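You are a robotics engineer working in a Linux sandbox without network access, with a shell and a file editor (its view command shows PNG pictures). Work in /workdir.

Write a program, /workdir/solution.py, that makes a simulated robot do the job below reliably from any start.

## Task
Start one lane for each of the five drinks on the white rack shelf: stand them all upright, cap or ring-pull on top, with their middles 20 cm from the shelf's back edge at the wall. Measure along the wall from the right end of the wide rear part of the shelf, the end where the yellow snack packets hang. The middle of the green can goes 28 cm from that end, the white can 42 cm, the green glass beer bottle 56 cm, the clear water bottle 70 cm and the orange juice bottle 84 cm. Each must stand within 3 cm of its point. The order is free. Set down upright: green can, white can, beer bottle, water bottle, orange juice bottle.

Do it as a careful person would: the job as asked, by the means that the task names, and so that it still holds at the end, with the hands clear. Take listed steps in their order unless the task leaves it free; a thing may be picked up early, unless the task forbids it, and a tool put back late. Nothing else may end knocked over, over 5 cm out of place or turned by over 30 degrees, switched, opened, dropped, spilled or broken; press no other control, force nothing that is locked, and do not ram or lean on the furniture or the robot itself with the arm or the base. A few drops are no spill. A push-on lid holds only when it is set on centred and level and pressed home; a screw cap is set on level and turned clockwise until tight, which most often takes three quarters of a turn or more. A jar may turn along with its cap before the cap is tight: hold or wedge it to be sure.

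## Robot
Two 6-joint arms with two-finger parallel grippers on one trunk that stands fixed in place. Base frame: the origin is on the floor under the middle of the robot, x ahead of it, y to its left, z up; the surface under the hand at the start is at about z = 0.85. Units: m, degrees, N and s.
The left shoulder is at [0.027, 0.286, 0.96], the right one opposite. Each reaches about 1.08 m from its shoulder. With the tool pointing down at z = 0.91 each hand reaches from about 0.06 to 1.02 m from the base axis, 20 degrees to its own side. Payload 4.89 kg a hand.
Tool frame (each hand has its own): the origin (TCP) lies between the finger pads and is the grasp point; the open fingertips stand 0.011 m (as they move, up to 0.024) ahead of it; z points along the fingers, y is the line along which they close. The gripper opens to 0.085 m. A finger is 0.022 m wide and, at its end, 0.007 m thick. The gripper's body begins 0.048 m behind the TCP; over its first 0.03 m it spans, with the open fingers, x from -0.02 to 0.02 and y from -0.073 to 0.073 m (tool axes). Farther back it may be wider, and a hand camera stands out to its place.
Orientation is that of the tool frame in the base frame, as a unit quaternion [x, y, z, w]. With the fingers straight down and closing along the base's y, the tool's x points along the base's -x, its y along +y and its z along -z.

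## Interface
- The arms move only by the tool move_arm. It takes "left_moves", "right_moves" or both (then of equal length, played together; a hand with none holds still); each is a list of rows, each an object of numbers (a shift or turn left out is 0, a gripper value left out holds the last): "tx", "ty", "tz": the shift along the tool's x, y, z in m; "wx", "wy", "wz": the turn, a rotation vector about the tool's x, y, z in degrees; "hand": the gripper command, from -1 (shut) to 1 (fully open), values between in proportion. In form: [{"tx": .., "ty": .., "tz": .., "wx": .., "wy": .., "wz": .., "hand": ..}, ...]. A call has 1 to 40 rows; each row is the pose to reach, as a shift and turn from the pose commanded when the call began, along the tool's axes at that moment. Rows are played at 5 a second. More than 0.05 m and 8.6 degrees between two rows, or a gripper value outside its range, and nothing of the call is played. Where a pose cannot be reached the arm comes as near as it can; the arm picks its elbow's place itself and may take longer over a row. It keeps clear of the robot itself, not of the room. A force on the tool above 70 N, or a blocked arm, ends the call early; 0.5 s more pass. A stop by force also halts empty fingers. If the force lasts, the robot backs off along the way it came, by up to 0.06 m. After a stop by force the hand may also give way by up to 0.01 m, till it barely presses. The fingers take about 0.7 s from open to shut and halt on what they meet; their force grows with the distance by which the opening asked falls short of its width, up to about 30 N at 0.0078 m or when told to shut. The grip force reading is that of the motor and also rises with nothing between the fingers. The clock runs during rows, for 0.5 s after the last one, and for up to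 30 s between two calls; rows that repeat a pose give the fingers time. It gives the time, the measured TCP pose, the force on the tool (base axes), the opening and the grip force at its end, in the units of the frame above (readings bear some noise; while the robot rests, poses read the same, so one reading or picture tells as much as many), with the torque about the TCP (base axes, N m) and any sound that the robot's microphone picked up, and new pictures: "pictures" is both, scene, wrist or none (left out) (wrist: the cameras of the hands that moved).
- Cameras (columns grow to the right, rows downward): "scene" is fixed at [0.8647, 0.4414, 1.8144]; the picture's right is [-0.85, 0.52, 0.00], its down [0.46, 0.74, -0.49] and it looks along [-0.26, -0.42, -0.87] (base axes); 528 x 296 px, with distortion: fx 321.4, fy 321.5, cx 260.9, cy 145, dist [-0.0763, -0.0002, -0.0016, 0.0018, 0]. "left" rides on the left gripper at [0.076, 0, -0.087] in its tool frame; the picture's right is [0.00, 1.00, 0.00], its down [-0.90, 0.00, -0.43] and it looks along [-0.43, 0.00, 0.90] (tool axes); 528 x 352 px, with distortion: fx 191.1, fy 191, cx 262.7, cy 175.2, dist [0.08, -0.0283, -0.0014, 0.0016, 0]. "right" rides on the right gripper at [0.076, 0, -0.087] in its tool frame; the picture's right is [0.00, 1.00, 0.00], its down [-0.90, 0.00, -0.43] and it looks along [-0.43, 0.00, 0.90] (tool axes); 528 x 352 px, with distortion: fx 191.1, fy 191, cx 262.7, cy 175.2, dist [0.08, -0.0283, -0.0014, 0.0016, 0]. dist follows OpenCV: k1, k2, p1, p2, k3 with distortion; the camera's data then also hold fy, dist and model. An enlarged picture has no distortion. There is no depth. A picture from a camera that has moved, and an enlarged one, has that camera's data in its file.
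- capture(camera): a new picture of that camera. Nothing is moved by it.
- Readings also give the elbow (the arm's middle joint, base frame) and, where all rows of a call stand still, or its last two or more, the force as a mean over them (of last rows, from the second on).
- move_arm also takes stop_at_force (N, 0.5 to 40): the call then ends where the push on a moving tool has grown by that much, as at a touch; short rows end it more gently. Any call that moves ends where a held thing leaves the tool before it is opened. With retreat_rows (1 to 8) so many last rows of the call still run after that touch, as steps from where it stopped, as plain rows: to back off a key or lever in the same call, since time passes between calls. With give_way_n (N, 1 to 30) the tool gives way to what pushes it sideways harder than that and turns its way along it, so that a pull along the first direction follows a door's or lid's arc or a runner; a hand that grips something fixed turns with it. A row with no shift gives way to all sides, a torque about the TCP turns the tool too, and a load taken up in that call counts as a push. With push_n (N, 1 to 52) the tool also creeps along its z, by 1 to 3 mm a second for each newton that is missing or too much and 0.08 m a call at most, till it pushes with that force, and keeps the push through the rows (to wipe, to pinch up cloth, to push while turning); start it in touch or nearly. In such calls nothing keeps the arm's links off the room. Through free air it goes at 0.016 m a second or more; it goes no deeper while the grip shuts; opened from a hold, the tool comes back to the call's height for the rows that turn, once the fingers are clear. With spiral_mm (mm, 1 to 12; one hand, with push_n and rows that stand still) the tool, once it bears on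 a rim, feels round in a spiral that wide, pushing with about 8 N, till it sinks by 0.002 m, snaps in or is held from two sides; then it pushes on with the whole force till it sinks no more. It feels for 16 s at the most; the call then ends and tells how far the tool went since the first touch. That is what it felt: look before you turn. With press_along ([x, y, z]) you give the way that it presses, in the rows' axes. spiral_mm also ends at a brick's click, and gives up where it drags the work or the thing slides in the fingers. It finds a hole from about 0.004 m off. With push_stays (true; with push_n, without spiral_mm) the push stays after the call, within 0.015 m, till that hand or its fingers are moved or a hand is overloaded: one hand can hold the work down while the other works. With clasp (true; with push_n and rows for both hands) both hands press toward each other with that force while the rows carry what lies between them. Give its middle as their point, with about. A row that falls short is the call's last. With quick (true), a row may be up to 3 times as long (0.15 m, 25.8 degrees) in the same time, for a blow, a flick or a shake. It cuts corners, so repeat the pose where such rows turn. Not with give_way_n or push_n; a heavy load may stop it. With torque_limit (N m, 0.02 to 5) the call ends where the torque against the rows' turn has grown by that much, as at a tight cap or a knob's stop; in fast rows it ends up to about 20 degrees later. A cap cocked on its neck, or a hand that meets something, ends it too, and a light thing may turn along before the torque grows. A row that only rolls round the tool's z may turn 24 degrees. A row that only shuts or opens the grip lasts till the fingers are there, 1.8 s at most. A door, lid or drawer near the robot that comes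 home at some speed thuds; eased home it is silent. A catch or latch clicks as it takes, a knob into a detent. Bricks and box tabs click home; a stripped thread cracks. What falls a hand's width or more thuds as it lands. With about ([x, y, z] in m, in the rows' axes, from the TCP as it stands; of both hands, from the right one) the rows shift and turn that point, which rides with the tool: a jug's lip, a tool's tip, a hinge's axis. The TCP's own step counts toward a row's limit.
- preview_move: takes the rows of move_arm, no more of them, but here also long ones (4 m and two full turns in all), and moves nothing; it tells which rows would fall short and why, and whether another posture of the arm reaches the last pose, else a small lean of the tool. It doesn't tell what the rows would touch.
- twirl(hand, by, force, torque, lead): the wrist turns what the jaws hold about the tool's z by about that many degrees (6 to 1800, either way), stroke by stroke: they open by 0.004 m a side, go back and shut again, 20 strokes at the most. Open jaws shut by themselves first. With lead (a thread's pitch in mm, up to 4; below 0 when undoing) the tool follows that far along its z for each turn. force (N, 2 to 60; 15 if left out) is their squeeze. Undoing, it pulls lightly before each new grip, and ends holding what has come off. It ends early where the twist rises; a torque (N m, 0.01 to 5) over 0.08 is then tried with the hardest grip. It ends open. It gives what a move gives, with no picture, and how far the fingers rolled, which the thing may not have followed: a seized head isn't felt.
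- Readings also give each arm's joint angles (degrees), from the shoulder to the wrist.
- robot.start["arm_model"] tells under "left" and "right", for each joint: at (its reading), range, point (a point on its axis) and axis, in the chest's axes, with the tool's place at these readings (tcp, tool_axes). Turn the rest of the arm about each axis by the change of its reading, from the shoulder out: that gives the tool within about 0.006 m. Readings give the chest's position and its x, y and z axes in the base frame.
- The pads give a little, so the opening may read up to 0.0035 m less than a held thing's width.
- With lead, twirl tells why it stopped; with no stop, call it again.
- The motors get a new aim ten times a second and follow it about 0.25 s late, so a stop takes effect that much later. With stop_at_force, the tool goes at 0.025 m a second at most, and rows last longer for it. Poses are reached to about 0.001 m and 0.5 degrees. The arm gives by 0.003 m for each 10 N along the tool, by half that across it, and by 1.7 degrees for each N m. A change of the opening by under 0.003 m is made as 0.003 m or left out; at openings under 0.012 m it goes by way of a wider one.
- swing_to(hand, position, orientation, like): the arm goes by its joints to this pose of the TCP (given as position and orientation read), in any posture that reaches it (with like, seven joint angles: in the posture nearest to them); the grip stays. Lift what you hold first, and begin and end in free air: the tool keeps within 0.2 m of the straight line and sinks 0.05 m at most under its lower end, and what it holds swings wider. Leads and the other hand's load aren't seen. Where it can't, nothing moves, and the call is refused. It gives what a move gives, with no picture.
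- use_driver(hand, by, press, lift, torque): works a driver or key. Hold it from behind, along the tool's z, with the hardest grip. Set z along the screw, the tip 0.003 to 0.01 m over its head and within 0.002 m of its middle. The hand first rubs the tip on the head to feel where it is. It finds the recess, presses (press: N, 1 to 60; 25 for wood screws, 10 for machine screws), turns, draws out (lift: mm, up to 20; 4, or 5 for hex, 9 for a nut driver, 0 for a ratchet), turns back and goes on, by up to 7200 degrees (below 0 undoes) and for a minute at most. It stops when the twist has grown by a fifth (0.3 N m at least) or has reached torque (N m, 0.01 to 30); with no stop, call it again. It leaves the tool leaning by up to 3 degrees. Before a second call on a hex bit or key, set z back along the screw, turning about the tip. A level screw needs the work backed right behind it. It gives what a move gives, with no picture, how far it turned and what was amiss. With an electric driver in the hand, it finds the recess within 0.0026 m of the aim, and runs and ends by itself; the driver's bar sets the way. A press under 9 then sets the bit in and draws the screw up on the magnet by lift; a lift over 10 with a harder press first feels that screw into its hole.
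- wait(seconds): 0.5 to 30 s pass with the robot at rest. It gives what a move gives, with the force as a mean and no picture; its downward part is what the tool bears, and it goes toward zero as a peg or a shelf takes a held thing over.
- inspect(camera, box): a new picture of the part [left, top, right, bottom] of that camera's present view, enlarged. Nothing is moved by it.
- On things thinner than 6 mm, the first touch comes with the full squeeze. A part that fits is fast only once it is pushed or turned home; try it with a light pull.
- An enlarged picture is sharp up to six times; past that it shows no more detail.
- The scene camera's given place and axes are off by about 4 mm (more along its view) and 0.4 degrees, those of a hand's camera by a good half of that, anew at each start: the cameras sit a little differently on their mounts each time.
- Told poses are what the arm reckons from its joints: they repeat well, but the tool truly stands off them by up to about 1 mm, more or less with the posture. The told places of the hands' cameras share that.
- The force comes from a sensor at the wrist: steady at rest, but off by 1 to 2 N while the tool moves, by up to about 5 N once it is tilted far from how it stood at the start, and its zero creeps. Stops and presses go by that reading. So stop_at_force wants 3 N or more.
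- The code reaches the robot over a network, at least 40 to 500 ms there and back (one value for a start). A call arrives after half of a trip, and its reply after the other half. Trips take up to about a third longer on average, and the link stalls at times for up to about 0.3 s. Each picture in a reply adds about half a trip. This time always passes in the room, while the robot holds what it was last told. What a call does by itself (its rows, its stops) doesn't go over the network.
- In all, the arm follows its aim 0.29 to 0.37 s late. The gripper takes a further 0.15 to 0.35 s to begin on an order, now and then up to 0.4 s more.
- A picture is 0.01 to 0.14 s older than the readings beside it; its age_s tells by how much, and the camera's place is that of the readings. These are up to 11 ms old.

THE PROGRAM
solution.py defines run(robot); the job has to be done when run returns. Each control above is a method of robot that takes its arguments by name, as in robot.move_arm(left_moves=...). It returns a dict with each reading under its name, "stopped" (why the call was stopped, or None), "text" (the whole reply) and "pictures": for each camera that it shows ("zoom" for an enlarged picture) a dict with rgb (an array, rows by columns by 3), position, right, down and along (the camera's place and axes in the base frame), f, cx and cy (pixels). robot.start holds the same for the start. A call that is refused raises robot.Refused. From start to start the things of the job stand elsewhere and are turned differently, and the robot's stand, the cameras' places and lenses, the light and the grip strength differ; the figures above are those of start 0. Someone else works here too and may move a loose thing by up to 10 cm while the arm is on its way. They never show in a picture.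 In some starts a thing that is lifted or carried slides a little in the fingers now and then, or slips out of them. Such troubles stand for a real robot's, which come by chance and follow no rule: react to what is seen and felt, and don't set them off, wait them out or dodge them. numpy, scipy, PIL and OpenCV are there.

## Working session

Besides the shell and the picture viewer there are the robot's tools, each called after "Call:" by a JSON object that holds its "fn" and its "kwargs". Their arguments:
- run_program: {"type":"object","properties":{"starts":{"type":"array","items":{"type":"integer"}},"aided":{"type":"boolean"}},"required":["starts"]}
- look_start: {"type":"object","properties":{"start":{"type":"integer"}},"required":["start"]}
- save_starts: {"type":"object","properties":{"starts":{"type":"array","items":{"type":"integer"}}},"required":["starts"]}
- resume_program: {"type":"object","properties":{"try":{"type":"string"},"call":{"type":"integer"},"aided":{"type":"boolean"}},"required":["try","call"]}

Start 0 reads:
time_s: 0.0
left_position: [0.5356, 0.1651, 1.1767]
left_orientation: [0.0, 1.0, 0.0, 0.0]
left_force: [0.0, 0.0, 0.0]
left_ft_torque: [0.0, 0.0, 0.0]
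left_grip_width: 0.0853
left_finger_force: 0.1
left_joint angles: [13.8, 4.3, 0.0, 80.6, 84.9, 90.0, 13.8]
left_elbow: [0.0899, 0.406, 1.384]
right_position: [0.5853, -0.2444, 1.1641]
right_orientation: [0.001, 1.0, 0.0, 0.0]
right_force: [0.0, 0.0, 0.0]
right_ft_torque: [0.0, 0.0, 0.0]
right_grip_width: 0.0853
right_finger_force: 0.1
right_joint angles: [4.5, 6.3, 0.0, 80.3, 86.5, 90.0, 4.6]
right_elbow: [0.1059, -0.4089, 1.382]
chest position: [-0.0002, -0.0001, 0.96]
chest axes: [[1.0, -0.0002, 0.0], [0.0002, 1.0, 0.0], [0.0, 0.0, 1.0]]
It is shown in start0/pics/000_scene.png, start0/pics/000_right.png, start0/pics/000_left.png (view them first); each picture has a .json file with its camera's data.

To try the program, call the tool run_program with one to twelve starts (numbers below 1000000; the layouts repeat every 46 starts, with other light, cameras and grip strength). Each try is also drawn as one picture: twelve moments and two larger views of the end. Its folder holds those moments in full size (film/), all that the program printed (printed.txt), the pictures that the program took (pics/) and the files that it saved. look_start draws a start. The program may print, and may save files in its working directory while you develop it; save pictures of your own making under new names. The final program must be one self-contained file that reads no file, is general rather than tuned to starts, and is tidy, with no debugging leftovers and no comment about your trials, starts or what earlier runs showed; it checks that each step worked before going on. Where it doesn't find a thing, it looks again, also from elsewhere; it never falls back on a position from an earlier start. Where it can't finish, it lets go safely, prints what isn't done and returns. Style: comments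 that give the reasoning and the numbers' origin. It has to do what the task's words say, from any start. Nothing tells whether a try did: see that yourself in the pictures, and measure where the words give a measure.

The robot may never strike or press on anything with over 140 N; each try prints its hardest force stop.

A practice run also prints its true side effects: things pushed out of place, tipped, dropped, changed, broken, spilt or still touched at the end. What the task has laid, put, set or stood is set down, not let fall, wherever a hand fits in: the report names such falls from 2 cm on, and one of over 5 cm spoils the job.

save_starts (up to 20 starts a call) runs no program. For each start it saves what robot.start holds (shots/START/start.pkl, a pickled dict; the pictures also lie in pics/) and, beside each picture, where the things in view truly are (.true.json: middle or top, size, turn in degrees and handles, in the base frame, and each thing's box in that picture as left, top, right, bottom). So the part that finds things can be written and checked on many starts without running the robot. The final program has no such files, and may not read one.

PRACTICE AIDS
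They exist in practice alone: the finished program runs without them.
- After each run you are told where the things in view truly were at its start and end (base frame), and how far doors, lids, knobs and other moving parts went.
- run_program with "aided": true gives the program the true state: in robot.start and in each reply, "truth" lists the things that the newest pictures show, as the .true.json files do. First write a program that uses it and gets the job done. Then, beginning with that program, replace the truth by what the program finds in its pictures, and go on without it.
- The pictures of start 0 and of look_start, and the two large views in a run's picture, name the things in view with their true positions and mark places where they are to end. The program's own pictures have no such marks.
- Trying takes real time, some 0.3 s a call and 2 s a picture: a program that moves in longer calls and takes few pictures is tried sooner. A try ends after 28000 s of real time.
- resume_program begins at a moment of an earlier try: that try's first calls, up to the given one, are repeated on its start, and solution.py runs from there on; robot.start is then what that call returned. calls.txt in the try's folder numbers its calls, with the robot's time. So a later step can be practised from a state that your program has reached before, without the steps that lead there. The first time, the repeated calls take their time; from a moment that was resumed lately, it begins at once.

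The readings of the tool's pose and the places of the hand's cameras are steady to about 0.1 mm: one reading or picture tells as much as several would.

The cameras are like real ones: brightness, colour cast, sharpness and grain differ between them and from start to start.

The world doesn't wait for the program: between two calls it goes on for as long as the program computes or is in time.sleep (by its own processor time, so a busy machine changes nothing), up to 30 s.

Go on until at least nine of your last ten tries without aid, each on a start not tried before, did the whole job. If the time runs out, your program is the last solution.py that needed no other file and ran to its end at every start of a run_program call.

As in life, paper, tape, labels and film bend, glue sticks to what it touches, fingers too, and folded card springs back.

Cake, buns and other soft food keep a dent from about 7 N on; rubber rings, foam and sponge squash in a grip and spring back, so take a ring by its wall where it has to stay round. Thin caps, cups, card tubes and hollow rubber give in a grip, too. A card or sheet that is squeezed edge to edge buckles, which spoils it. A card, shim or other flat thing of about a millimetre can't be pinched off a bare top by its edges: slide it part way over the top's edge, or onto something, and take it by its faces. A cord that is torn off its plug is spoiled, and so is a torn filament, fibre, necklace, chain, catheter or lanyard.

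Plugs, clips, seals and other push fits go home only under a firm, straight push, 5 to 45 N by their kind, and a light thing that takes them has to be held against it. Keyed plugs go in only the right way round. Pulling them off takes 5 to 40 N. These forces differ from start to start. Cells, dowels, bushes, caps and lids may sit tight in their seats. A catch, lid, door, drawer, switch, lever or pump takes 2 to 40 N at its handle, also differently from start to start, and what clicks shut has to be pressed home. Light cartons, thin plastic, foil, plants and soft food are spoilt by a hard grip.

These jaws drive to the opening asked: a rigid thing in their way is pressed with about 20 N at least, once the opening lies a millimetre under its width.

```bash
cd /workdir; ls -laR . | head -50; cat start0/pics/*.json; nproc; free -g; python3 -c "import cv2, scipy, numpy; print(cv2.__version__, scipy.__version__, numpy.__version__)"; pip list 2>/dev/null
```

```text
.:
total 16
drwxr-xr-x  4 agent agent 4096 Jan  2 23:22 .
drwxr-xr-x 22 root  root  4096 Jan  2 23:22 ..
drwxr-xr-x  2 agent agent 4096 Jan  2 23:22 pics
drwxr-xr-x  3 agent agent 4096 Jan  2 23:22 start0

./pics:
total 8
drwxr-xr-x 2 agent agent 4096 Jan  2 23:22 .
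drwxr-xr-x 4 agent agent 4096 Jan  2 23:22 ..

./start0:
total 12
drwxr-xr-x 3 agent agent 4096 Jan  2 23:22 .
drwxr-xr-x 4 agent agent 4096 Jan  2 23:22 ..
drwxr-xr-x 2 agent agent 4096 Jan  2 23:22 pics

./start0/pics:
total 748
drwxr-xr-x 2 agent agent   4096 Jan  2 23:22 .
drwxr-xr-x 3 agent agent   4096 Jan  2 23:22 ..
-rw-r--r-- 1 agent agent    273 Jan  1  1970 000_left.json
-rw-r--r-- 1 agent agent 216697 Jan  1  1970 000_left.png
-rw-r--r-- 1 agent agent    271 Jan  1  1970 000_right.json
-rw-r--r-- 1 agent agent 247097 Jan  1  1970 000_right.png
-rw-r--r-- 1 agent agent    277 Jan  1  1970 000_scene.json
-rw-r--r-- 1 agent agent 278180 Jan  1  1970 000_scene.png
{"position": [0.4594, 0.1645, 1.2637], "right": [-0.0003, 1.0, -0.0001], "down": [0.9022, 0.0003, 0.4315], "along": [0.4315, 0.0001, -0.9022], "f": 191.1, "cx": 262.7, "cy": 175.2, "fy": 191.0, "dist": [0.08, -0.0283, -0.0014, 0.0016, 0], "model": "radial", "age_s": 0.034}{"position": [0.5105, -0.2431, 1.2514], "right": [0.0006, 1.0, 0.0013], "down": [0.902, -0.0011, 0.4317], "along": [0.4317, 0.0009, -0.902], "f": 191.1, "cx": 262.7, "cy": 175.2, "fy": 191.0, "dist": [0.08, -0.0283, -0.0014, 0.0016, 0], "model": "radial", "age_s": 0.047}{"position": [0.8647, 0.4414, 1.8144], "right": [-0.8519, 0.5236, 0.0], "down": [0.4552, 0.7406, -0.4943], "along": [-0.2588, -0.4211, -0.8693], "f": 321.4, "cx": 260.9, "cy": 145.0, "fy": 321.5, "dist": [-0.0763, -0.0002, -0.0016, 0.0018, 0], "model": "radial", "age_s": 0.02}2
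               total        used        free      shared  buff/cache   available
Mem:               3           0           3           0           0           3
Swap:              0           0           0
4.12.0 1.16.1 2.3.5
```

View /workdir/start0/pics/000_scene.png

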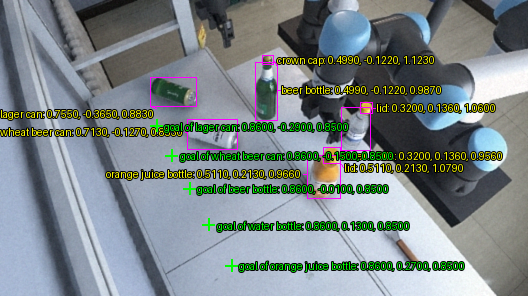

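View /workdir/start0/pics/000_right.png

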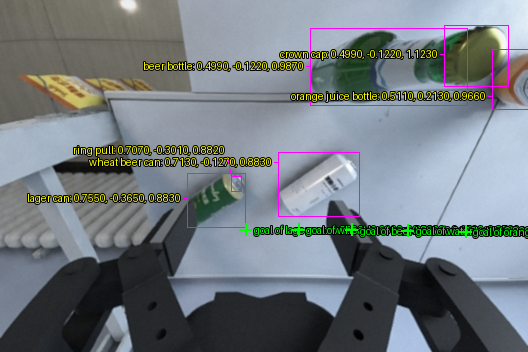

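View /workdir/start0/pics/000_left.png

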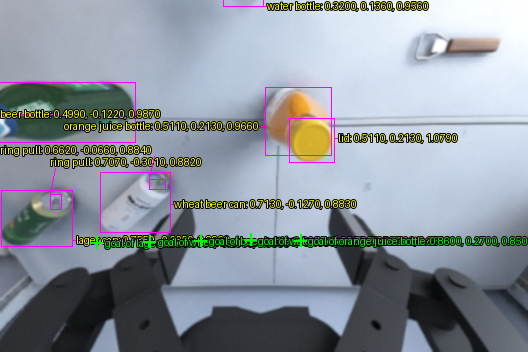

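Call:
{"fn": "save_starts", "kwargs": {"starts": [0,1,2,3,4,5,6,7,8,9,10,11,12,13,14,15,16,17,18,19]}}

```text
shots/0: start.pkl, pics/000_scene.true.json, pics/000_right.true.json, pics/000_left.true.json
shots/1: start.pkl, pics/000_scene.true.json, pics/000_right.true.json, pics/000_left.true.json
shots/2: start.pkl, pics/000_scene.true.json, pics/000_right.true.json, pics/000_left.true.json
shots/3: start.pkl, pics/000_scene.true.json, pics/000_right.true.json, pics/000_left.true.json
shots/4: start.pkl, pics/000_scene.true.json, pics/000_right.true.json, pics/000_left.true.json
shots/5: start.pkl, pics/000_scene.true.json, pics/000_right.true.json, pics/000_left.true.json
shots/6: start.pkl, pics/000_scene.true.json, pics/000_right.true.json, pics/000_left.true.json
shots/7: start.pkl, pics/000_scene.true.json, pics/000_right.true.json, pics/000_left.true.json
shots/8: start.pkl, pics/000_scene.true.json, pics/000_right.true.json, pics/000_left.true.json
shots/9: start.pkl, pics/000_scene.true.json, pics/000_right.true.json, pics/000_left.true.json
shots/10: start.pkl, pics/000_scene.true.json, pics/000_right.true.json, pics/000_left.true.json
shots/11: start.pkl, pics/000_scene.true.json, pics/000_right.true.json, pics/000_left.true.json
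shots/12: start.pkl, pics/000_scene.true.json, pics/000_right.true.json, pics/000_left.true.json
shots/13: start.pkl, pics/000_scene.true.json, pics/000_right.true.json, pics/000_left.true.json
shots/14: start.pkl, pics/000_scene.true.json, pics/000_right.true.json, pics/000_left.true.json
shots/15: start.pkl, pics/000_scene.true.json, pics/000_right.true.json, pics/000_left.true.json
shots/16: start.pkl, pics/000_scene.true.json, pics/000_right.true.json, pics/000_left.true.json
shots/17: start.pkl, pics/000_scene.true.json, pics/000_right.true.json, pics/000_left.true.json
shots/18: start.pkl, pics/000_scene.true.json, pics/000_right.true.json, pics/000_left.true.json
shots/19: start.pkl, pics/000_scene.true.json, pics/000_right.true.json, pics/000_left.true.json
```

Call:
{"fn": "look_start", "kwargs": {"start": 1}}

```text
time_s: 0.0
left_position: [0.5682, 0.2405, 1.1456]
left_orientation: [0.0, 1.0, 0.0, 0.0]
left_force: [0.0, 0.0, 0.0]
left_ft_torque: [0.0, 0.0, 0.0]
left_grip_width: 0.085
left_finger_force: 0.0
left_joint angles: [5.0, 4.0, 0.0, 85.4, 89.5, 90.0, 5.0]
left_elbow: [0.0889, 0.4101, 1.3839]
right_position: [0.4991, -0.2548, 1.1795]
right_orientation: [0.0, 1.0, 0.0, 0.0]
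right_force: [0.0, 0.0, 0.0]
right_ft_torque: [0.0, 0.0, 0.0]
right_grip_width: 0.085
right_finger_force: 0.1
right_joint angles: [4.0, -5.5, 0.0, 89.9, 84.4, 90.0, 4.0]
right_elbow: [0.019, -0.4159, 1.383]
chest position: [-0.0001, -0.0001, 0.9599]
chest axes: [[1.0, -0.0002, 0.0], [0.0002, 1.0, 0.0], [0.0, 0.0, 1.0]]
pictures: runs/002_start1/pics/000_scene.png, runs/002_start1/pics/000_right.png, runs/002_start1/pics/000_left.png
```

```bash
cd /workdir; mkdir -p dev; cat > dev/mont.py <<'E'
import sys,cv2,numpy as np
def mont(files,out,cols,scale=1.0,labels=None):
    ims=[]
    for i,f in enumerate(files):
        im=cv2.imread(f) if isinstance(f,str) else f.copy()
        im=cv2.resize(im,None,fx=scale,fy=scale,interpolation=cv2.INTER_AREA if scale<1 else cv2.INTER_CUBIC)
        cv2.putText(im,str(labels[i]) if labels else (f[-28:] if isinstance(f,str) else str(i)),(3,14),0,0.5,(0,0,255),1)
        ims.append(im)
    h=max(i.shape[0] for i in ims);w=max(i.shape[1] for i in ims)
    rows=(len(ims)+cols-1)//cols
    M=np.zeros((rows*h,cols*w,3),np.uint8)
    for k,i in enumerate(ims): M[k//cols*h:k//cols*h+i.shape[0],k%cols*w:k%cols*w+i.shape[1]]=i
    cv2.imwrite(out,M)
if __name__=='__main__':
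    mont(sys.argv[4:],sys.argv[1],int(sys.argv[2]),float(sys.argv[3]))
E
python3 dev/mont.py dev/m1.png 3 1 $(for i in $(seq 0 11); do echo shots/$i/pics/000_scene.png; done); python3 dev/mont.py dev/m2.png 3 1 $(for i in $(seq 12 19); do echo shots/$i/pics/000_scene.png; done)
```

```text
(no output)
```

View /workdir/dev/m1.png

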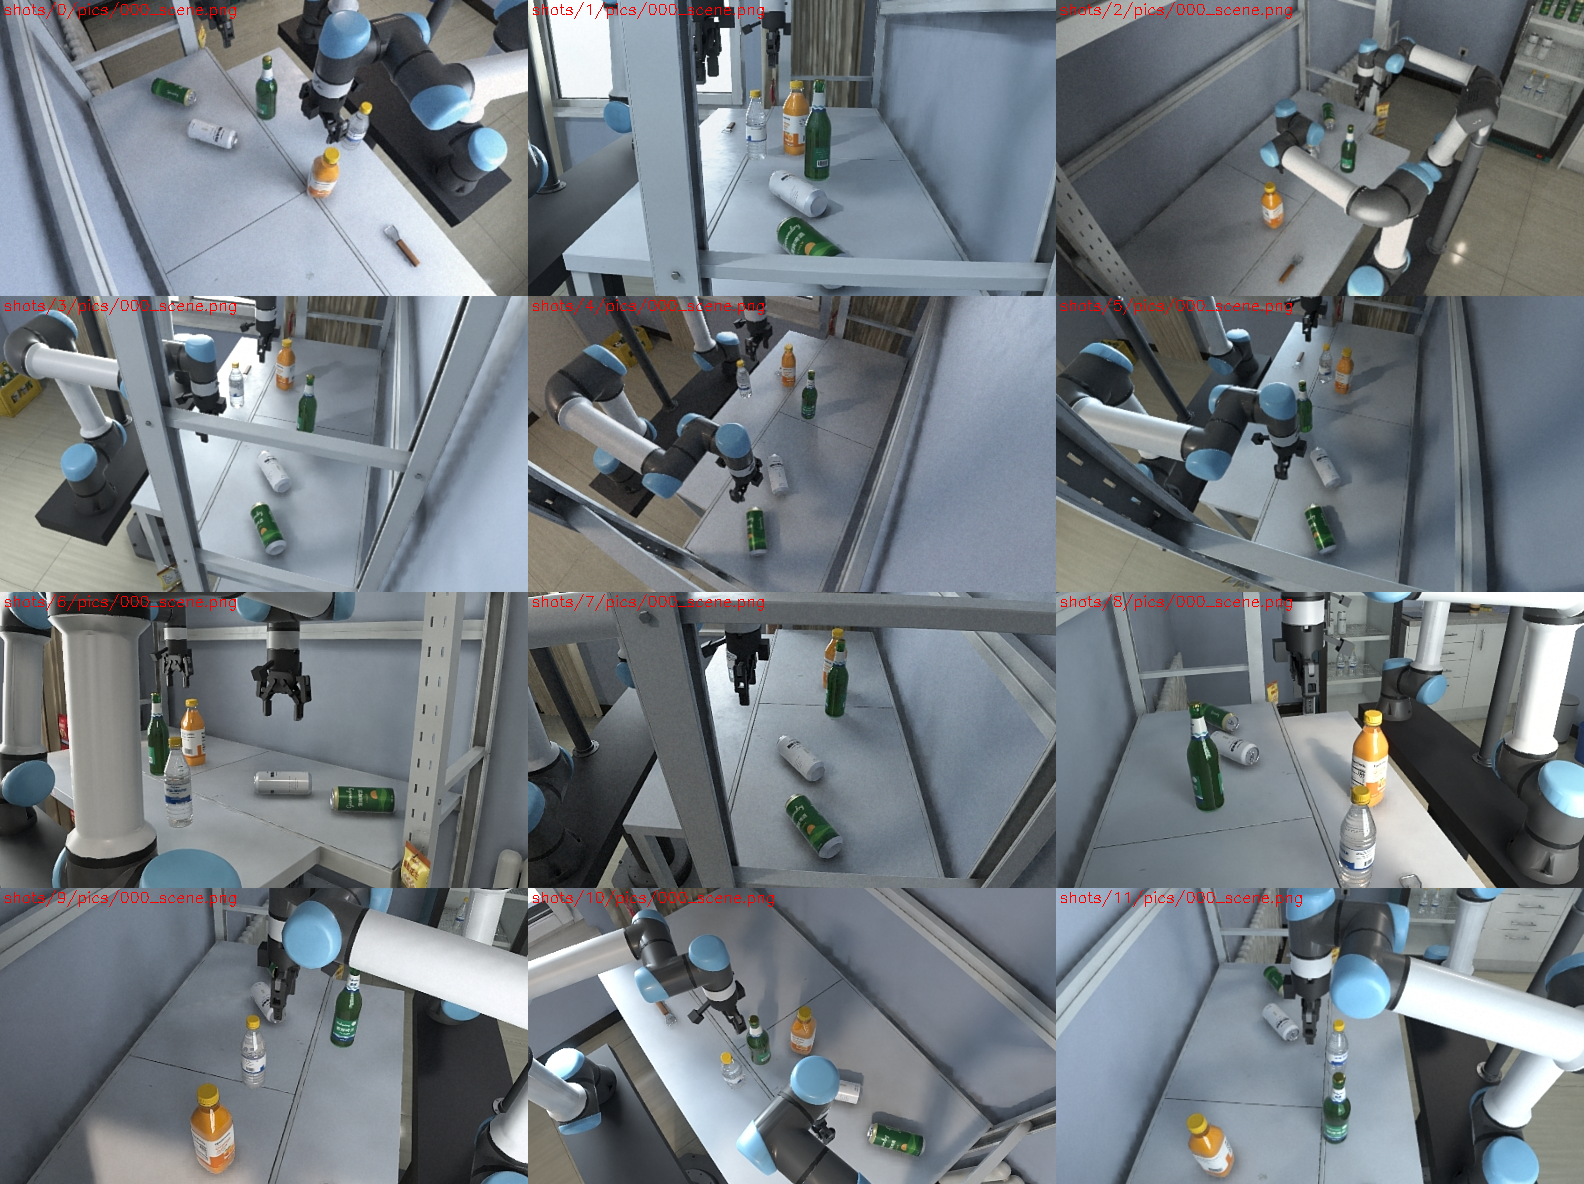

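View /workdir/dev/m2.png

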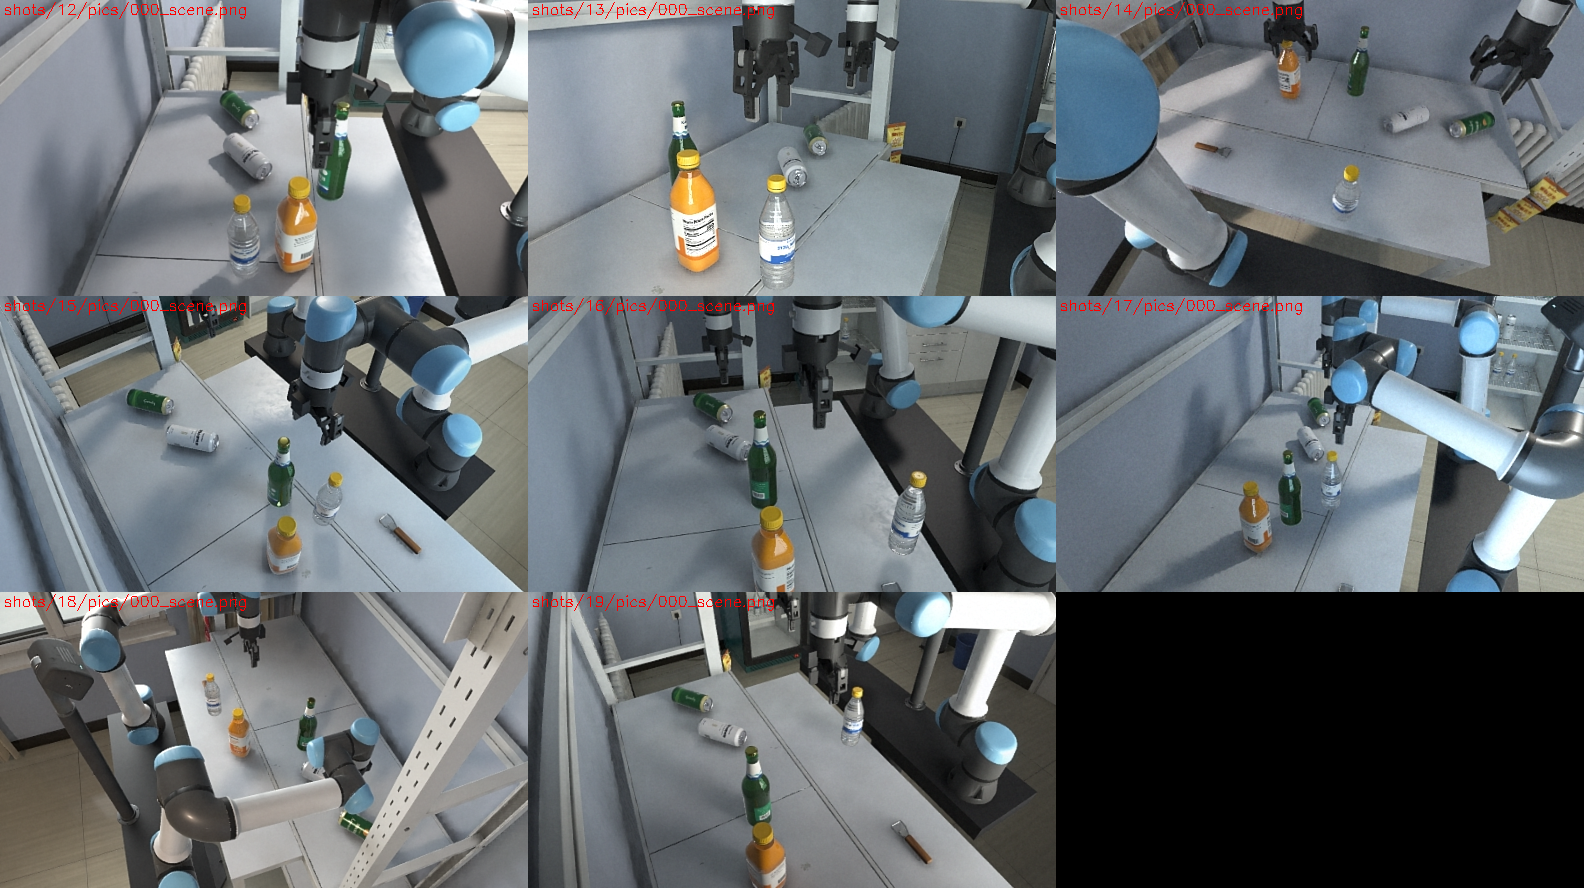

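```bash
cd /workdir; cat > dev/tab.py <<'E'
import json,sys,glob,pickle,numpy as np
for s in range(20):
    T={}
    for c in ['scene','left','right']:
        for t in json.load(open(f'shots/{s}/pics/000_{c}.true.json'))['things']:
            T[(t['name'],tuple(t.get('centre',t.get('top'))))]=t
    st=pickle.load(open(f'shots/{s}/start.pkl','rb'))
    print('==',s,st['left_position'],st['right_position'],st['chest position'],'f',[(round(p['f']),p['rgb'].shape[:2],p.get('model')) for p in st['pictures'].values()])
    print('   ', ' | '.join(f"{k[0][:8]} {k[1]} y{t.get('yaw')} t{t.get('tilt')}"+(str(t['size']) if 'rack' in k[0] else '') for k,t in sorted(T.items()) if k[0] not in('lid','crown cap','ring pull')))
E
python3 dev/tab.py
```

```text
== 0 [0.5356, 0.1651, 1.1767] [0.5853, -0.2444, 1.1641] [-0.0002, -0.0001, 0.96] f [(321, (296, 528), 'radial'), (191, (352, 528), 'radial'), (191, (352, 528), 'radial')]
    beer bot (0.499, -0.122, 0.987) y-76.0 t0 | lager ca (0.755, -0.365, 0.883) y-144.0 t90 | orange j (0.511, 0.213, 0.966) y145.0 t0 | water bo (0.32, 0.136, 0.956) y127.0 t0 | wheat be (0.713, -0.127, 0.883) y40.0 t90 | white ra (0.66, 0.24, 0.85) y-90.0 tNone[1.24, 0.78]
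== 1 [0.5682, 0.2405, 1.1456] [0.4991, -0.2548, 1.1795] [-0.0001, -0.0001, 0.9599] f [(384, (296, 528), 'radial'), (191, (352, 528), 'radial'), (191, (352, 528), 'radial')]
    beer bot (0.711, 0.045, 0.987) y-153.0 t0 | bottle o (0.36, 0.497, 0.857) y-90.0 t0 | lager ca (0.705, -0.365, 0.883) y-144.0 t90 | orange j (0.64, 0.253, 0.966) y-47.0 t0 | water bo (0.518, 0.189, 0.956) y146.0 t0 | wheat be (0.663, -0.127, 0.883) y40.0 t90 | white ra (0.61, 0.24, 0.85) y-90.0 tNone[1.24, 0.78]
== 2 [0.5252, 0.1959, 1.1319] [0.4654, -0.3126, 1.1517] [0.0001, -0.0001, 0.96] f [(384, (296, 528), 'radial'), (191, (352, 528), 'radial'), (191, (352, 528), 'radial')]
    beer bot (0.435, -0.144, 0.987) y13.0 t0 | bottle o (0.36, 0.447, 0.857) y-90.0 t0 | lager ca (0.705, -0.415, 0.883) y-144.0 t90 | orange j (0.552, 0.295, 0.966) y-98.0 t0 | peanut p (0.48, -0.637, 0.861) y-128.0 t0 | water bo (0.564, -0.022, 0.956) y-178.0 t0 | wheat be (0.663, -0.177, 0.883) y40.0 t90 | white ra (0.61, 0.19, 0.85) y-90.0 tNone[1.24, 0.78]
== 3 [0.5349, 0.1679, 1.1431] [0.4847, -0.2807, 1.126] [0.0002, -0.0, 0.9599] f [(379, (296, 528), 'radial'), (191, (352, 528), 'radial'), (191, (352, 528), 'radial')]
    beer bot (0.726, 0.092, 0.987) y116.0 t0 | bottle o (0.36, 0.447, 0.857) y-90.0 t0 | lager ca (0.705, -0.415, 0.883) y-144.0 t90 | orange j (0.57, 0.399, 0.966) y-26.0 t0 | peanut p (0.48, -0.637, 0.861) y-128.0 t0 | water bo (0.398, 0.201, 0.956) y-173.0 t0 | wheat be (0.663, -0.177, 0.883) y40.0 t90 | white ra (0.61, 0.19, 0.85) y-90.0 tNone[1.24, 0.78]
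== 4 [0.4426, 0.1705, 1.2114] [0.6529, -0.2824, 1.0682] [-0.0003, -0.0, 0.9601] f [(251, (296, 528), 'radial'), (191, (352, 528), 'radial'), (191, (352, 528), 'radial')]
    beer bot (0.635, 0.247, 0.987) y19.0 t0 | lager ca (0.705, -0.365, 0.883) y-144.0 t90 | orange j (0.445, 0.41, 0.966) y27.0 t0 | peanut p (0.48, -0.587, 0.861) y-128.0 t0 | water bo (0.284, 0.226, 0.956) y10.0 t0 | wheat be (0.663, -0.127, 0.883) y40.0 t90 | white ra (0.61, 0.24, 0.85) y-90.0 tNone[1.24, 0.78]
== 5 [0.5082, 0.2364, 1.2269] [0.5788, -0.2622, 1.1193] [0.0, -0.0, 0.9601] f [(261, (296, 528), 'radial'), (191, (352, 528), 'radial'), (191, (352, 528), 'radial')]
    beer bot (0.521, 0.066, 0.987) y-75.0 t0 | lager ca (0.705, -0.365, 0.883) y-144.0 t90 | orange j (0.637, 0.349, 0.966) y-11.0 t0 | peanut p (0.48, -0.587, 0.861) y-128.0 t0 | water bo (0.535, 0.385, 0.956) y76.0 t0 | wheat be (0.663, -0.127, 0.883) y40.0 t90 | white ra (0.61, 0.24, 0.85) y-90.0 tNone[1.24, 0.78]
== 6 [0.6325, 0.3671, 1.1446] [0.5319, -0.1754, 1.1188] [0.0002, -0.0001, 0.9601] f [(384, (296, 528), 'radial'), (191, (352, 528), 'radial'), (191, (352, 528), 'radial')]
    beer bot (0.529, 0.35, 0.987) y75.0 t0 | lager ca (0.705, -0.315, 0.883) y-144.0 t90 | orange j (0.676, 0.35, 0.966) y175.0 t0 | peanut p (0.48, -0.537, 0.861) y-128.0 t0 | water bo (0.342, -0.008, 0.956) y-49.0 t0 | wheat be (0.663, -0.077, 0.883) y40.0 t90 | white ra (0.61, 0.29, 0.85) y-90.0 tNone[1.24, 0.78]
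== 7 [0.5234, 0.2007, 1.1834] [0.5416, -0.1445, 1.1472] [0.0001, -0.0001, 0.9599] f [(344, (296, 528), 'radial'), (191, (352, 528), 'radial'), (191, (352, 528), 'radial')]
    beer bot (0.774, 0.203, 0.987) y-110.0 t0 | lager ca (0.705, -0.315, 0.883) y-144.0 t90 | orange j (0.774, 0.385, 0.966) y-44.0 t0 | water bo (0.376, 0.421, 0.956) y108.0 t0 | wheat be (0.663, -0.077, 0.883) y40.0 t90 | white ra (0.61, 0.29, 0.85) y-90.0 tNone[1.24, 0.78]
== 8 [0.5683, 0.2257, 1.1602] [0.4536, -0.1405, 1.1897] [0.0, 0.0, 0.9602] f [(384, (296, 528), 'radial'), (191, (352, 528), 'radial'), (191, (352, 528), 'radial')]
    beer bot (0.783, 0.097, 0.987) y98.0 t0 | bottle o (0.41, 0.497, 0.857) y-90.0 t0 | lager ca (0.755, -0.365, 0.883) y-144.0 t90 | orange j (0.394, 0.161, 0.966) y-148.0 t0 | water bo (0.511, 0.41, 0.956) y84.0 t0 | wheat be (0.713, -0.127, 0.883) y40.0 t90 | white ra (0.66, 0.24, 0.85) y-90.0 tNone[1.24, 0.78]
== 9 [0.5273, 0.1908, 1.1745] [0.6113, -0.3267, 1.1577] [0.0, -0.0001, 0.96] f [(384, (296, 528), 'radial'), (191, (352, 528), 'radial'), (191, (352, 528), 'radial')]
    beer bot (0.404, -0.095, 0.987) y-172.0 t0 | lager ca (0.705, -0.415, 0.883) y-144.0 t90 | orange j (0.623, 0.386, 0.966) y-111.0 t0 | water bo (0.613, 0.135, 0.956) y63.0 t0 | wheat be (0.663, -0.177, 0.883) y40.0 t90 | white ra (0.61, 0.19, 0.85) y-90.0 tNone[1.24, 0.78]
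== 10 [0.5379, 0.1588, 1.1469] [0.5282, -0.188, 1.1837] [-0.0001, -0.0, 0.9601] f [(347, (296, 528), 'radial'), (191, (352, 528), 'radial'), (191, (352, 528), 'radial')]
    beer bot (0.593, 0.128, 0.987) y-178.0 t0 | lager ca (0.755, -0.365, 0.883) y-144.0 t90 | orange j (0.736, 0.075, 0.966) y-56.0 t0 | water bo (0.475, 0.106, 0.956) y-178.0 t0 | wheat be (0.713, -0.127, 0.883) y40.0 t90 | white ra (0.66, 0.24, 0.85) y-90.0 tNone[1.24, 0.78]
== 11 [0.517, 0.2159, 1.2194] [0.5376, -0.1589, 1.1619] [0.0001, -0.0, 0.96] f [(330, (296, 528), 'radial'), (191, (352, 528), 'radial'), (191, (352, 528), 'radial')]
    beer bot (0.454, 0.283, 0.987) y-176.0 t0 | lager ca (0.705, -0.365, 0.883) y-144.0 t90 | orange j (0.761, 0.392, 0.966) y80.0 t0 | water bo (0.455, 0.053, 0.956) y-142.0 t0 | wheat be (0.663, -0.127, 0.883) y40.0 t90 | white ra (0.61, 0.24, 0.85) y-90.0 tNone[1.24, 0.78]
== 12 [0.5199, 0.2113, 1.1999] [0.4992, -0.2547, 1.2211] [-0.0, 0.0001, 0.9598] f [(381, (296, 528), 'radial'), (191, (352, 528), 'radial'), (191, (352, 528), 'radial')]
    beer bot (0.436, -0.022, 0.987) y100.0 t0 | lager ca (0.705, -0.365, 0.883) y-144.0 t90 | orange j (0.539, 0.187, 0.966) y110.0 t0 | water bo (0.645, 0.215, 0.956) y-163.0 t0 | wheat be (0.663, -0.127, 0.883) y40.0 t90 | white ra (0.61, 0.24, 0.85) y-90.0 tNone[1.24, 0.78]
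== 13 [0.5213, 0.3379, 1.1917] [0.5458, -0.1243, 1.1454] [0.0, -0.0002, 0.9599] f [(384, (296, 528), 'radial'), (191, (352, 528), 'radial'), (191, (352, 528), 'radial')]
    beer bot (0.851, 0.215, 0.987) y-69.0 t0 | bottle o (0.41, 0.547, 0.857) y-90.0 t0 | lager ca (0.755, -0.315, 0.883) y-144.0 t90 | orange j (0.685, 0.36, 0.966) y-6.0 t0 | water bo (0.515, 0.329, 0.956) y-101.0 t0 | wheat be (0.713, -0.077, 0.883) y40.0 t90 | white ra (0.66, 0.29, 0.85) y-90.0 tNone[1.24, 0.78]
== 14 [0.555, 0.2576, 1.1302] [0.5046, -0.243, 1.1876] [-0.0, -0.0001, 0.9599] f [(240, (296, 528), 'radial'), (191, (352, 528), 'radial'), (191, (352, 528), 'radial')]
    beer bot (0.797, 0.085, 0.987) y-174.0 t0 | bottle o (0.36, 0.497, 0.857) y-90.0 t0 | lager ca (0.705, -0.365, 0.883) y-144.0 t90 | orange j (0.714, 0.339, 0.966) y-3.0 t0 | water bo (0.269, 0.026, 0.956) y-86.0 t0 | wheat be (0.663, -0.127, 0.883) y40.0 t90 | white ra (0.61, 0.24, 0.85) y-90.0 tNone[1.24, 0.78]
== 15 [0.5099, 0.2328, 1.1743] [0.5085, -0.2353, 1.1812] [-0.0, 0.0, 0.9599] f [(337, (296, 528), 'radial'), (191, (352, 528), 'radial'), (191, (352, 528), 'radial')]
    beer bot (0.557, 0.2, 0.987) y72.0 t0 | lager ca (0.705, -0.365, 0.883) y-144.0 t90 | orange j (0.669, 0.352, 0.966) y68.0 t0 | water bo (0.494, 0.324, 0.956) y4.0 t0 | wheat be (0.663, -0.127, 0.883) y40.0 t90 | white ra (0.61, 0.24, 0.85) y-90.0 tNone[1.24, 0.78]
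== 16 [0.5055, 0.2415, 1.2217] [0.653, -0.2819, 1.0678] [-0.0001, 0.0001, 0.9599] f [(384, (296, 528), 'radial'), (191, (352, 528), 'radial'), (191, (352, 528), 'radial')]
    beer bot (0.585, 0.072, 0.987) y-30.0 t0 | lager ca (0.705, -0.415, 0.883) y-144.0 t90 | orange j (0.603, 0.35, 0.966) y13.0 t0 | peanut p (0.48, -0.637, 0.861) y-128.0 t0 | water bo (0.287, 0.284, 0.956) y93.0 t0 | wheat be (0.663, -0.177, 0.883) y40.0 t90 | white ra (0.61, 0.19, 0.85) y-90.0 tNone[1.24, 0.78]
== 17 [0.4446, 0.1666, 1.2149] [0.6236, -0.3077, 1.1459] [0.0001, 0.0, 0.96] f [(384, (296, 528), 'radial'), (191, (352, 528), 'radial'), (191, (352, 528), 'radial')]
    beer bot (0.598, 0.197, 0.987) y-20.0 t0 | lager ca (0.705, -0.415, 0.883) y-144.0 t90 | orange j (0.66, 0.32, 0.966) y72.0 t0 | water bo (0.497, 0.088, 0.956) y66.0 t0 | wheat be (0.663, -0.177, 0.883) y40.0 t90 | white ra (0.61, 0.19, 0.85) y-90.0 tNone[1.24, 0.78]
== 18 [0.5006, 0.2518, 1.2158] [0.6528, -0.2822, 1.0679] [0.0001, 0.0002, 0.9599] f [(384, (296, 528), 'radial'), (191, (352, 528), 'radial'), (191, (352, 528), 'radial')]
    beer bot (0.668, 0.055, 0.987) y159.0 t0 | lager ca (0.705, -0.365, 0.883) y-144.0 t90 | orange j (0.408, 0.121, 0.966) y-42.0 t0 | peanut p (0.48, -0.587, 0.861) y-128.0 t0 | water bo (0.362, 0.365, 0.956) y-39.0 t0 | wheat be (0.663, -0.127, 0.883) y40.0 t90 | white ra (0.61, 0.24, 0.85) y-90.0 tNone[1.24, 0.78]
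== 19 [0.5254, 0.197, 1.1981] [0.4516, -0.1466, 1.2159] [0.0001, 0.0001, 0.9599] f [(335, (296, 528), 'radial'), (191, (352, 528), 'radial'), (191, (352, 528), 'radial')]
    beer bot (0.733, 0.232, 0.987) y9.0 t0 | lager ca (0.755, -0.365, 0.883) y-144.0 t90 | orange j (0.789, 0.408, 0.966) y106.0 t0 | water bo (0.325, 0.092, 0.956) y148.0 t0 | wheat be (0.713, -0.127, 0.883) y40.0 t90 | white ra (0.66, 0.24, 0.85) y-90.0 tNone[1.24, 0.78]
```

```bash
cd /workdir; python3 dev/mont.py dev/m1.png 3 1 $(for i in $(seq 1 9); do echo shots/$i/pics/000_right.png; done)
```

```text
(no output)
```

View /workdir/dev/m1.png

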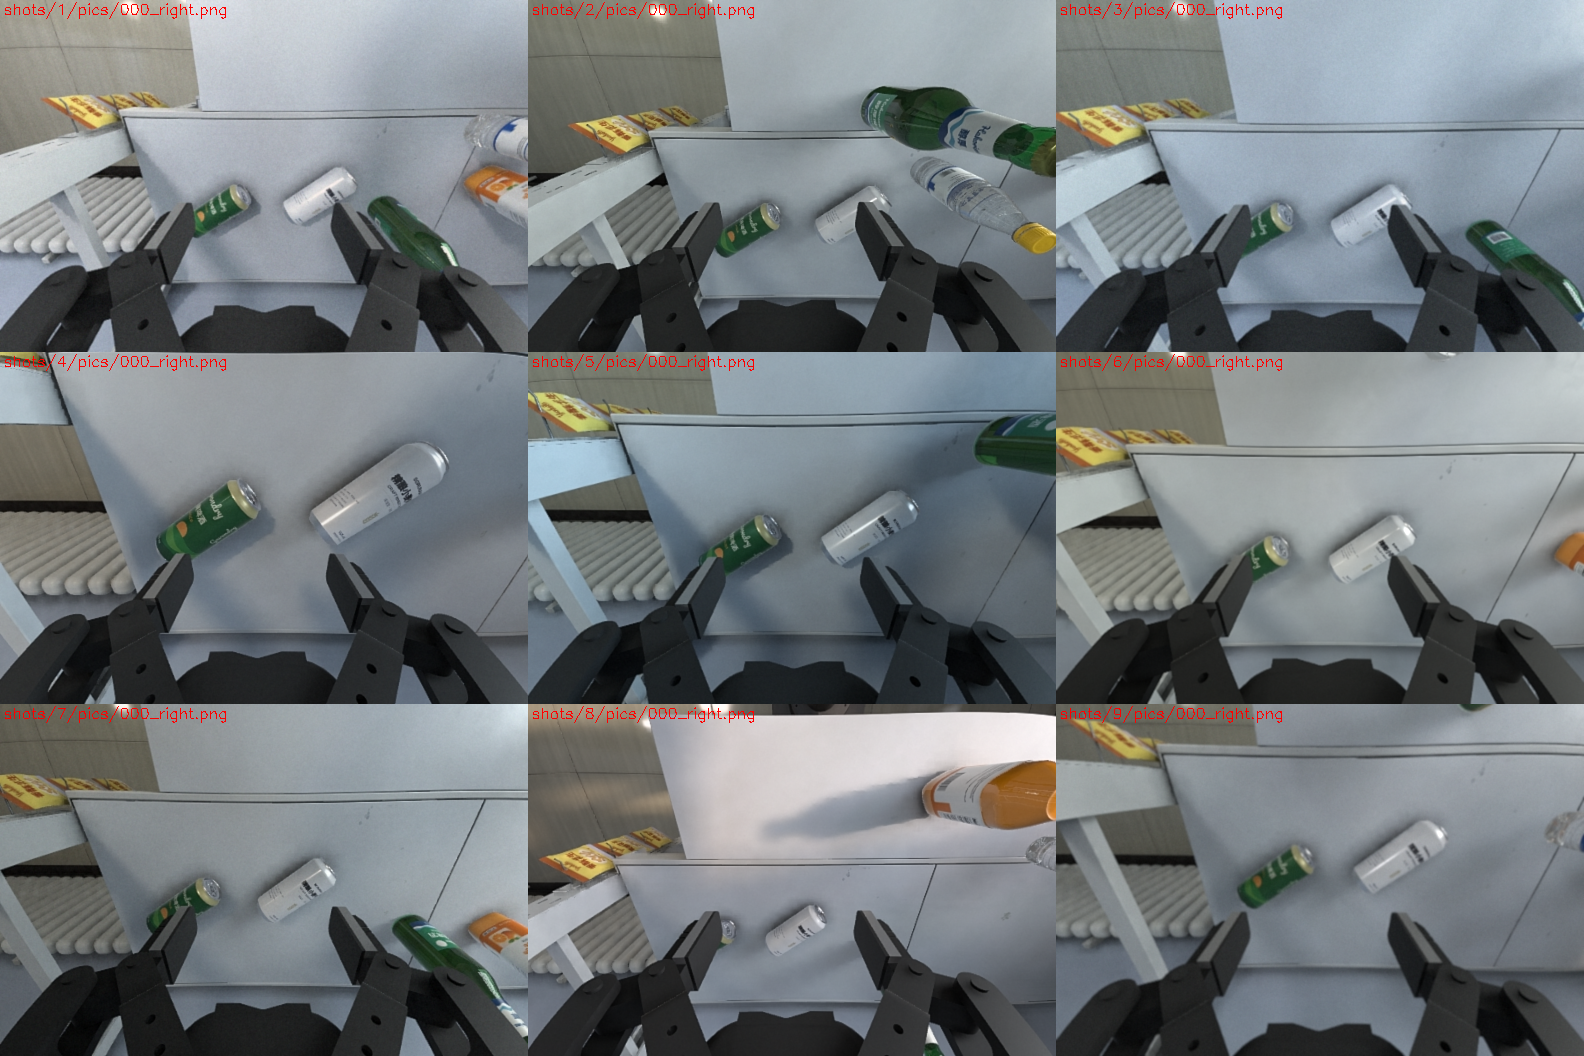

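View /workdir/runs/002_start1/pics/000_scene.png

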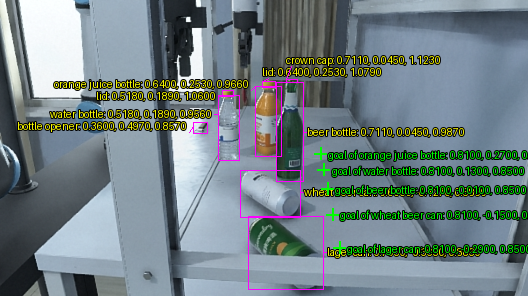

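```bash
cd /workdir; cat > dev/common.py <<'E'
import json,pickle,numpy as np,cv2
from mont import mont
def load(s):
    st=pickle.load(open(f'/workdir/shots/{s}/start.pkl','rb'))
    T={}
    for c in ['scene','left','right']:
        for t in json.load(open(f'/workdir/shots/{s}/pics/000_{c}.true.json'))['things']:
            T[t['name']]=t
    corner=np.array(T['white rack worktop']['top'])+[0.40,-0.81,0]
    return st,T,corner
def proj(p,X):
    X=np.atleast_2d(X)-p['position']
    z=X@np.array(p['along']);x=X@np.array(p['right'])/z;y=X@np.array(p['down'])/z
    k1,k2,p1,p2,k3=p.get('dist',[0]*5)
    r=x*x+y*y;g=1+k1*r+k2*r*r+k3*r**3
    u=x*g+2*p1*x*y+p2*(r+2*x*x);v=y*g+p1*(r+2*y*y)+2*p2*x*y
    out=np.c_[p['f']*u+p['cx'],p.get('fy',p['f'])*v+p['cy']]
    out[(z<0.02)|(r>2.6)]=np.nan
    return out
def ray(p,uv):
    K=np.array([[p['f'],0,p['cx']],[0,p.get('fy',p['f']),p['cy']],[0,0,1]])
    n=cv2.undistortPointsIter(np.array(uv,float).reshape(-1,1,2),K,np.array(p.get('dist',[0]*5),float),None,None,(3,50,1e-9)).reshape(-1,2)
    d=n[:,:1]*p['right']+n[:,1:]*p['down']+p['along']
    return d/np.linalg.norm(d,axis=1,keepdims=True)
def line(im,p,a,b,col,k=1):
    uv=proj(p,np.linspace(a,b,60))
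    for q,r in zip(uv[:-1],uv[1:]):
        if np.isfinite(q).all() and np.isfinite(r).all():
            cv2.line(im,tuple(np.int32((q+.5)*k-.5)),tuple(np.int32((r+.5)*k-.5)),col,1)
def box(im,p,lo,hi,col,k=1):
    import itertools
    C=list(itertools.product(*zip(lo,hi)))
    for i in range(8):
        for b in (1,2,4):
            if not i&b: line(im,p,np.array(C[i]),np.array(C[i|b]),col,k)
E
cat > dev/rack.py <<'E'
from common import *
import sys
B=[((-0.5,0,-0.0),(0,1.5,0)),((-0.8,0.19,0),(-0.5,1.43,0)),
((-0.52,-0.04,0),(-0.46,0.02,1.1)),((-0.05,-0.04,0),(0.01,0.02,1.1)),
((-0.5,-0.04,0.13),(0,0.0,0.16)),((-0.5,-0.04,0.55),(0,0.0,0.58)),((-0.03,0,0.45),(0.01,1.5,0.5))]
ims=[];S=[int(a) for a in sys.argv[1:]]
for s in S:
    st,T,c=load(s);p=st['pictures']['scene']
    im=cv2.resize(p['rgb'][...,::-1],None,fx=1.5,fy=1.5,interpolation=cv2.INTER_CUBIC)
    for lo,hi in B: box(im,p,c+lo,c+hi,(0,0,255),1.5)
    ims.append(im); print(s,p['position']-c,p['dist'])
mont(ims,'m1.png',2,1,S)
E
cd dev; python3 rack.py 0 3 6 8 13 2
```

```text
0 [-0.1953  1.0114  0.9644] [-0.0763 -0.0002 -0.0016  0.0018  0.    ]
3 [-0.1388 -0.4547  1.0336] [-0.0763 -0.0002 -0.0016  0.0018  0.    ]
6 [-1.1914 -0.2188  0.4314] [-0.0763 -0.0002 -0.0016  0.0018  0.    ]
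8 [-0.3504  1.4727  0.5897] [-0.0763 -0.0002 -0.0016  0.0018  0.    ]
13 [-0.8453  1.3397  0.4985] [-0.0763 -0.0002 -0.0016  0.0018  0.    ]
2 [-1.1313  1.647   1.3807] [-0.0763 -0.0002 -0.0016  0.0018  0.    ]
```

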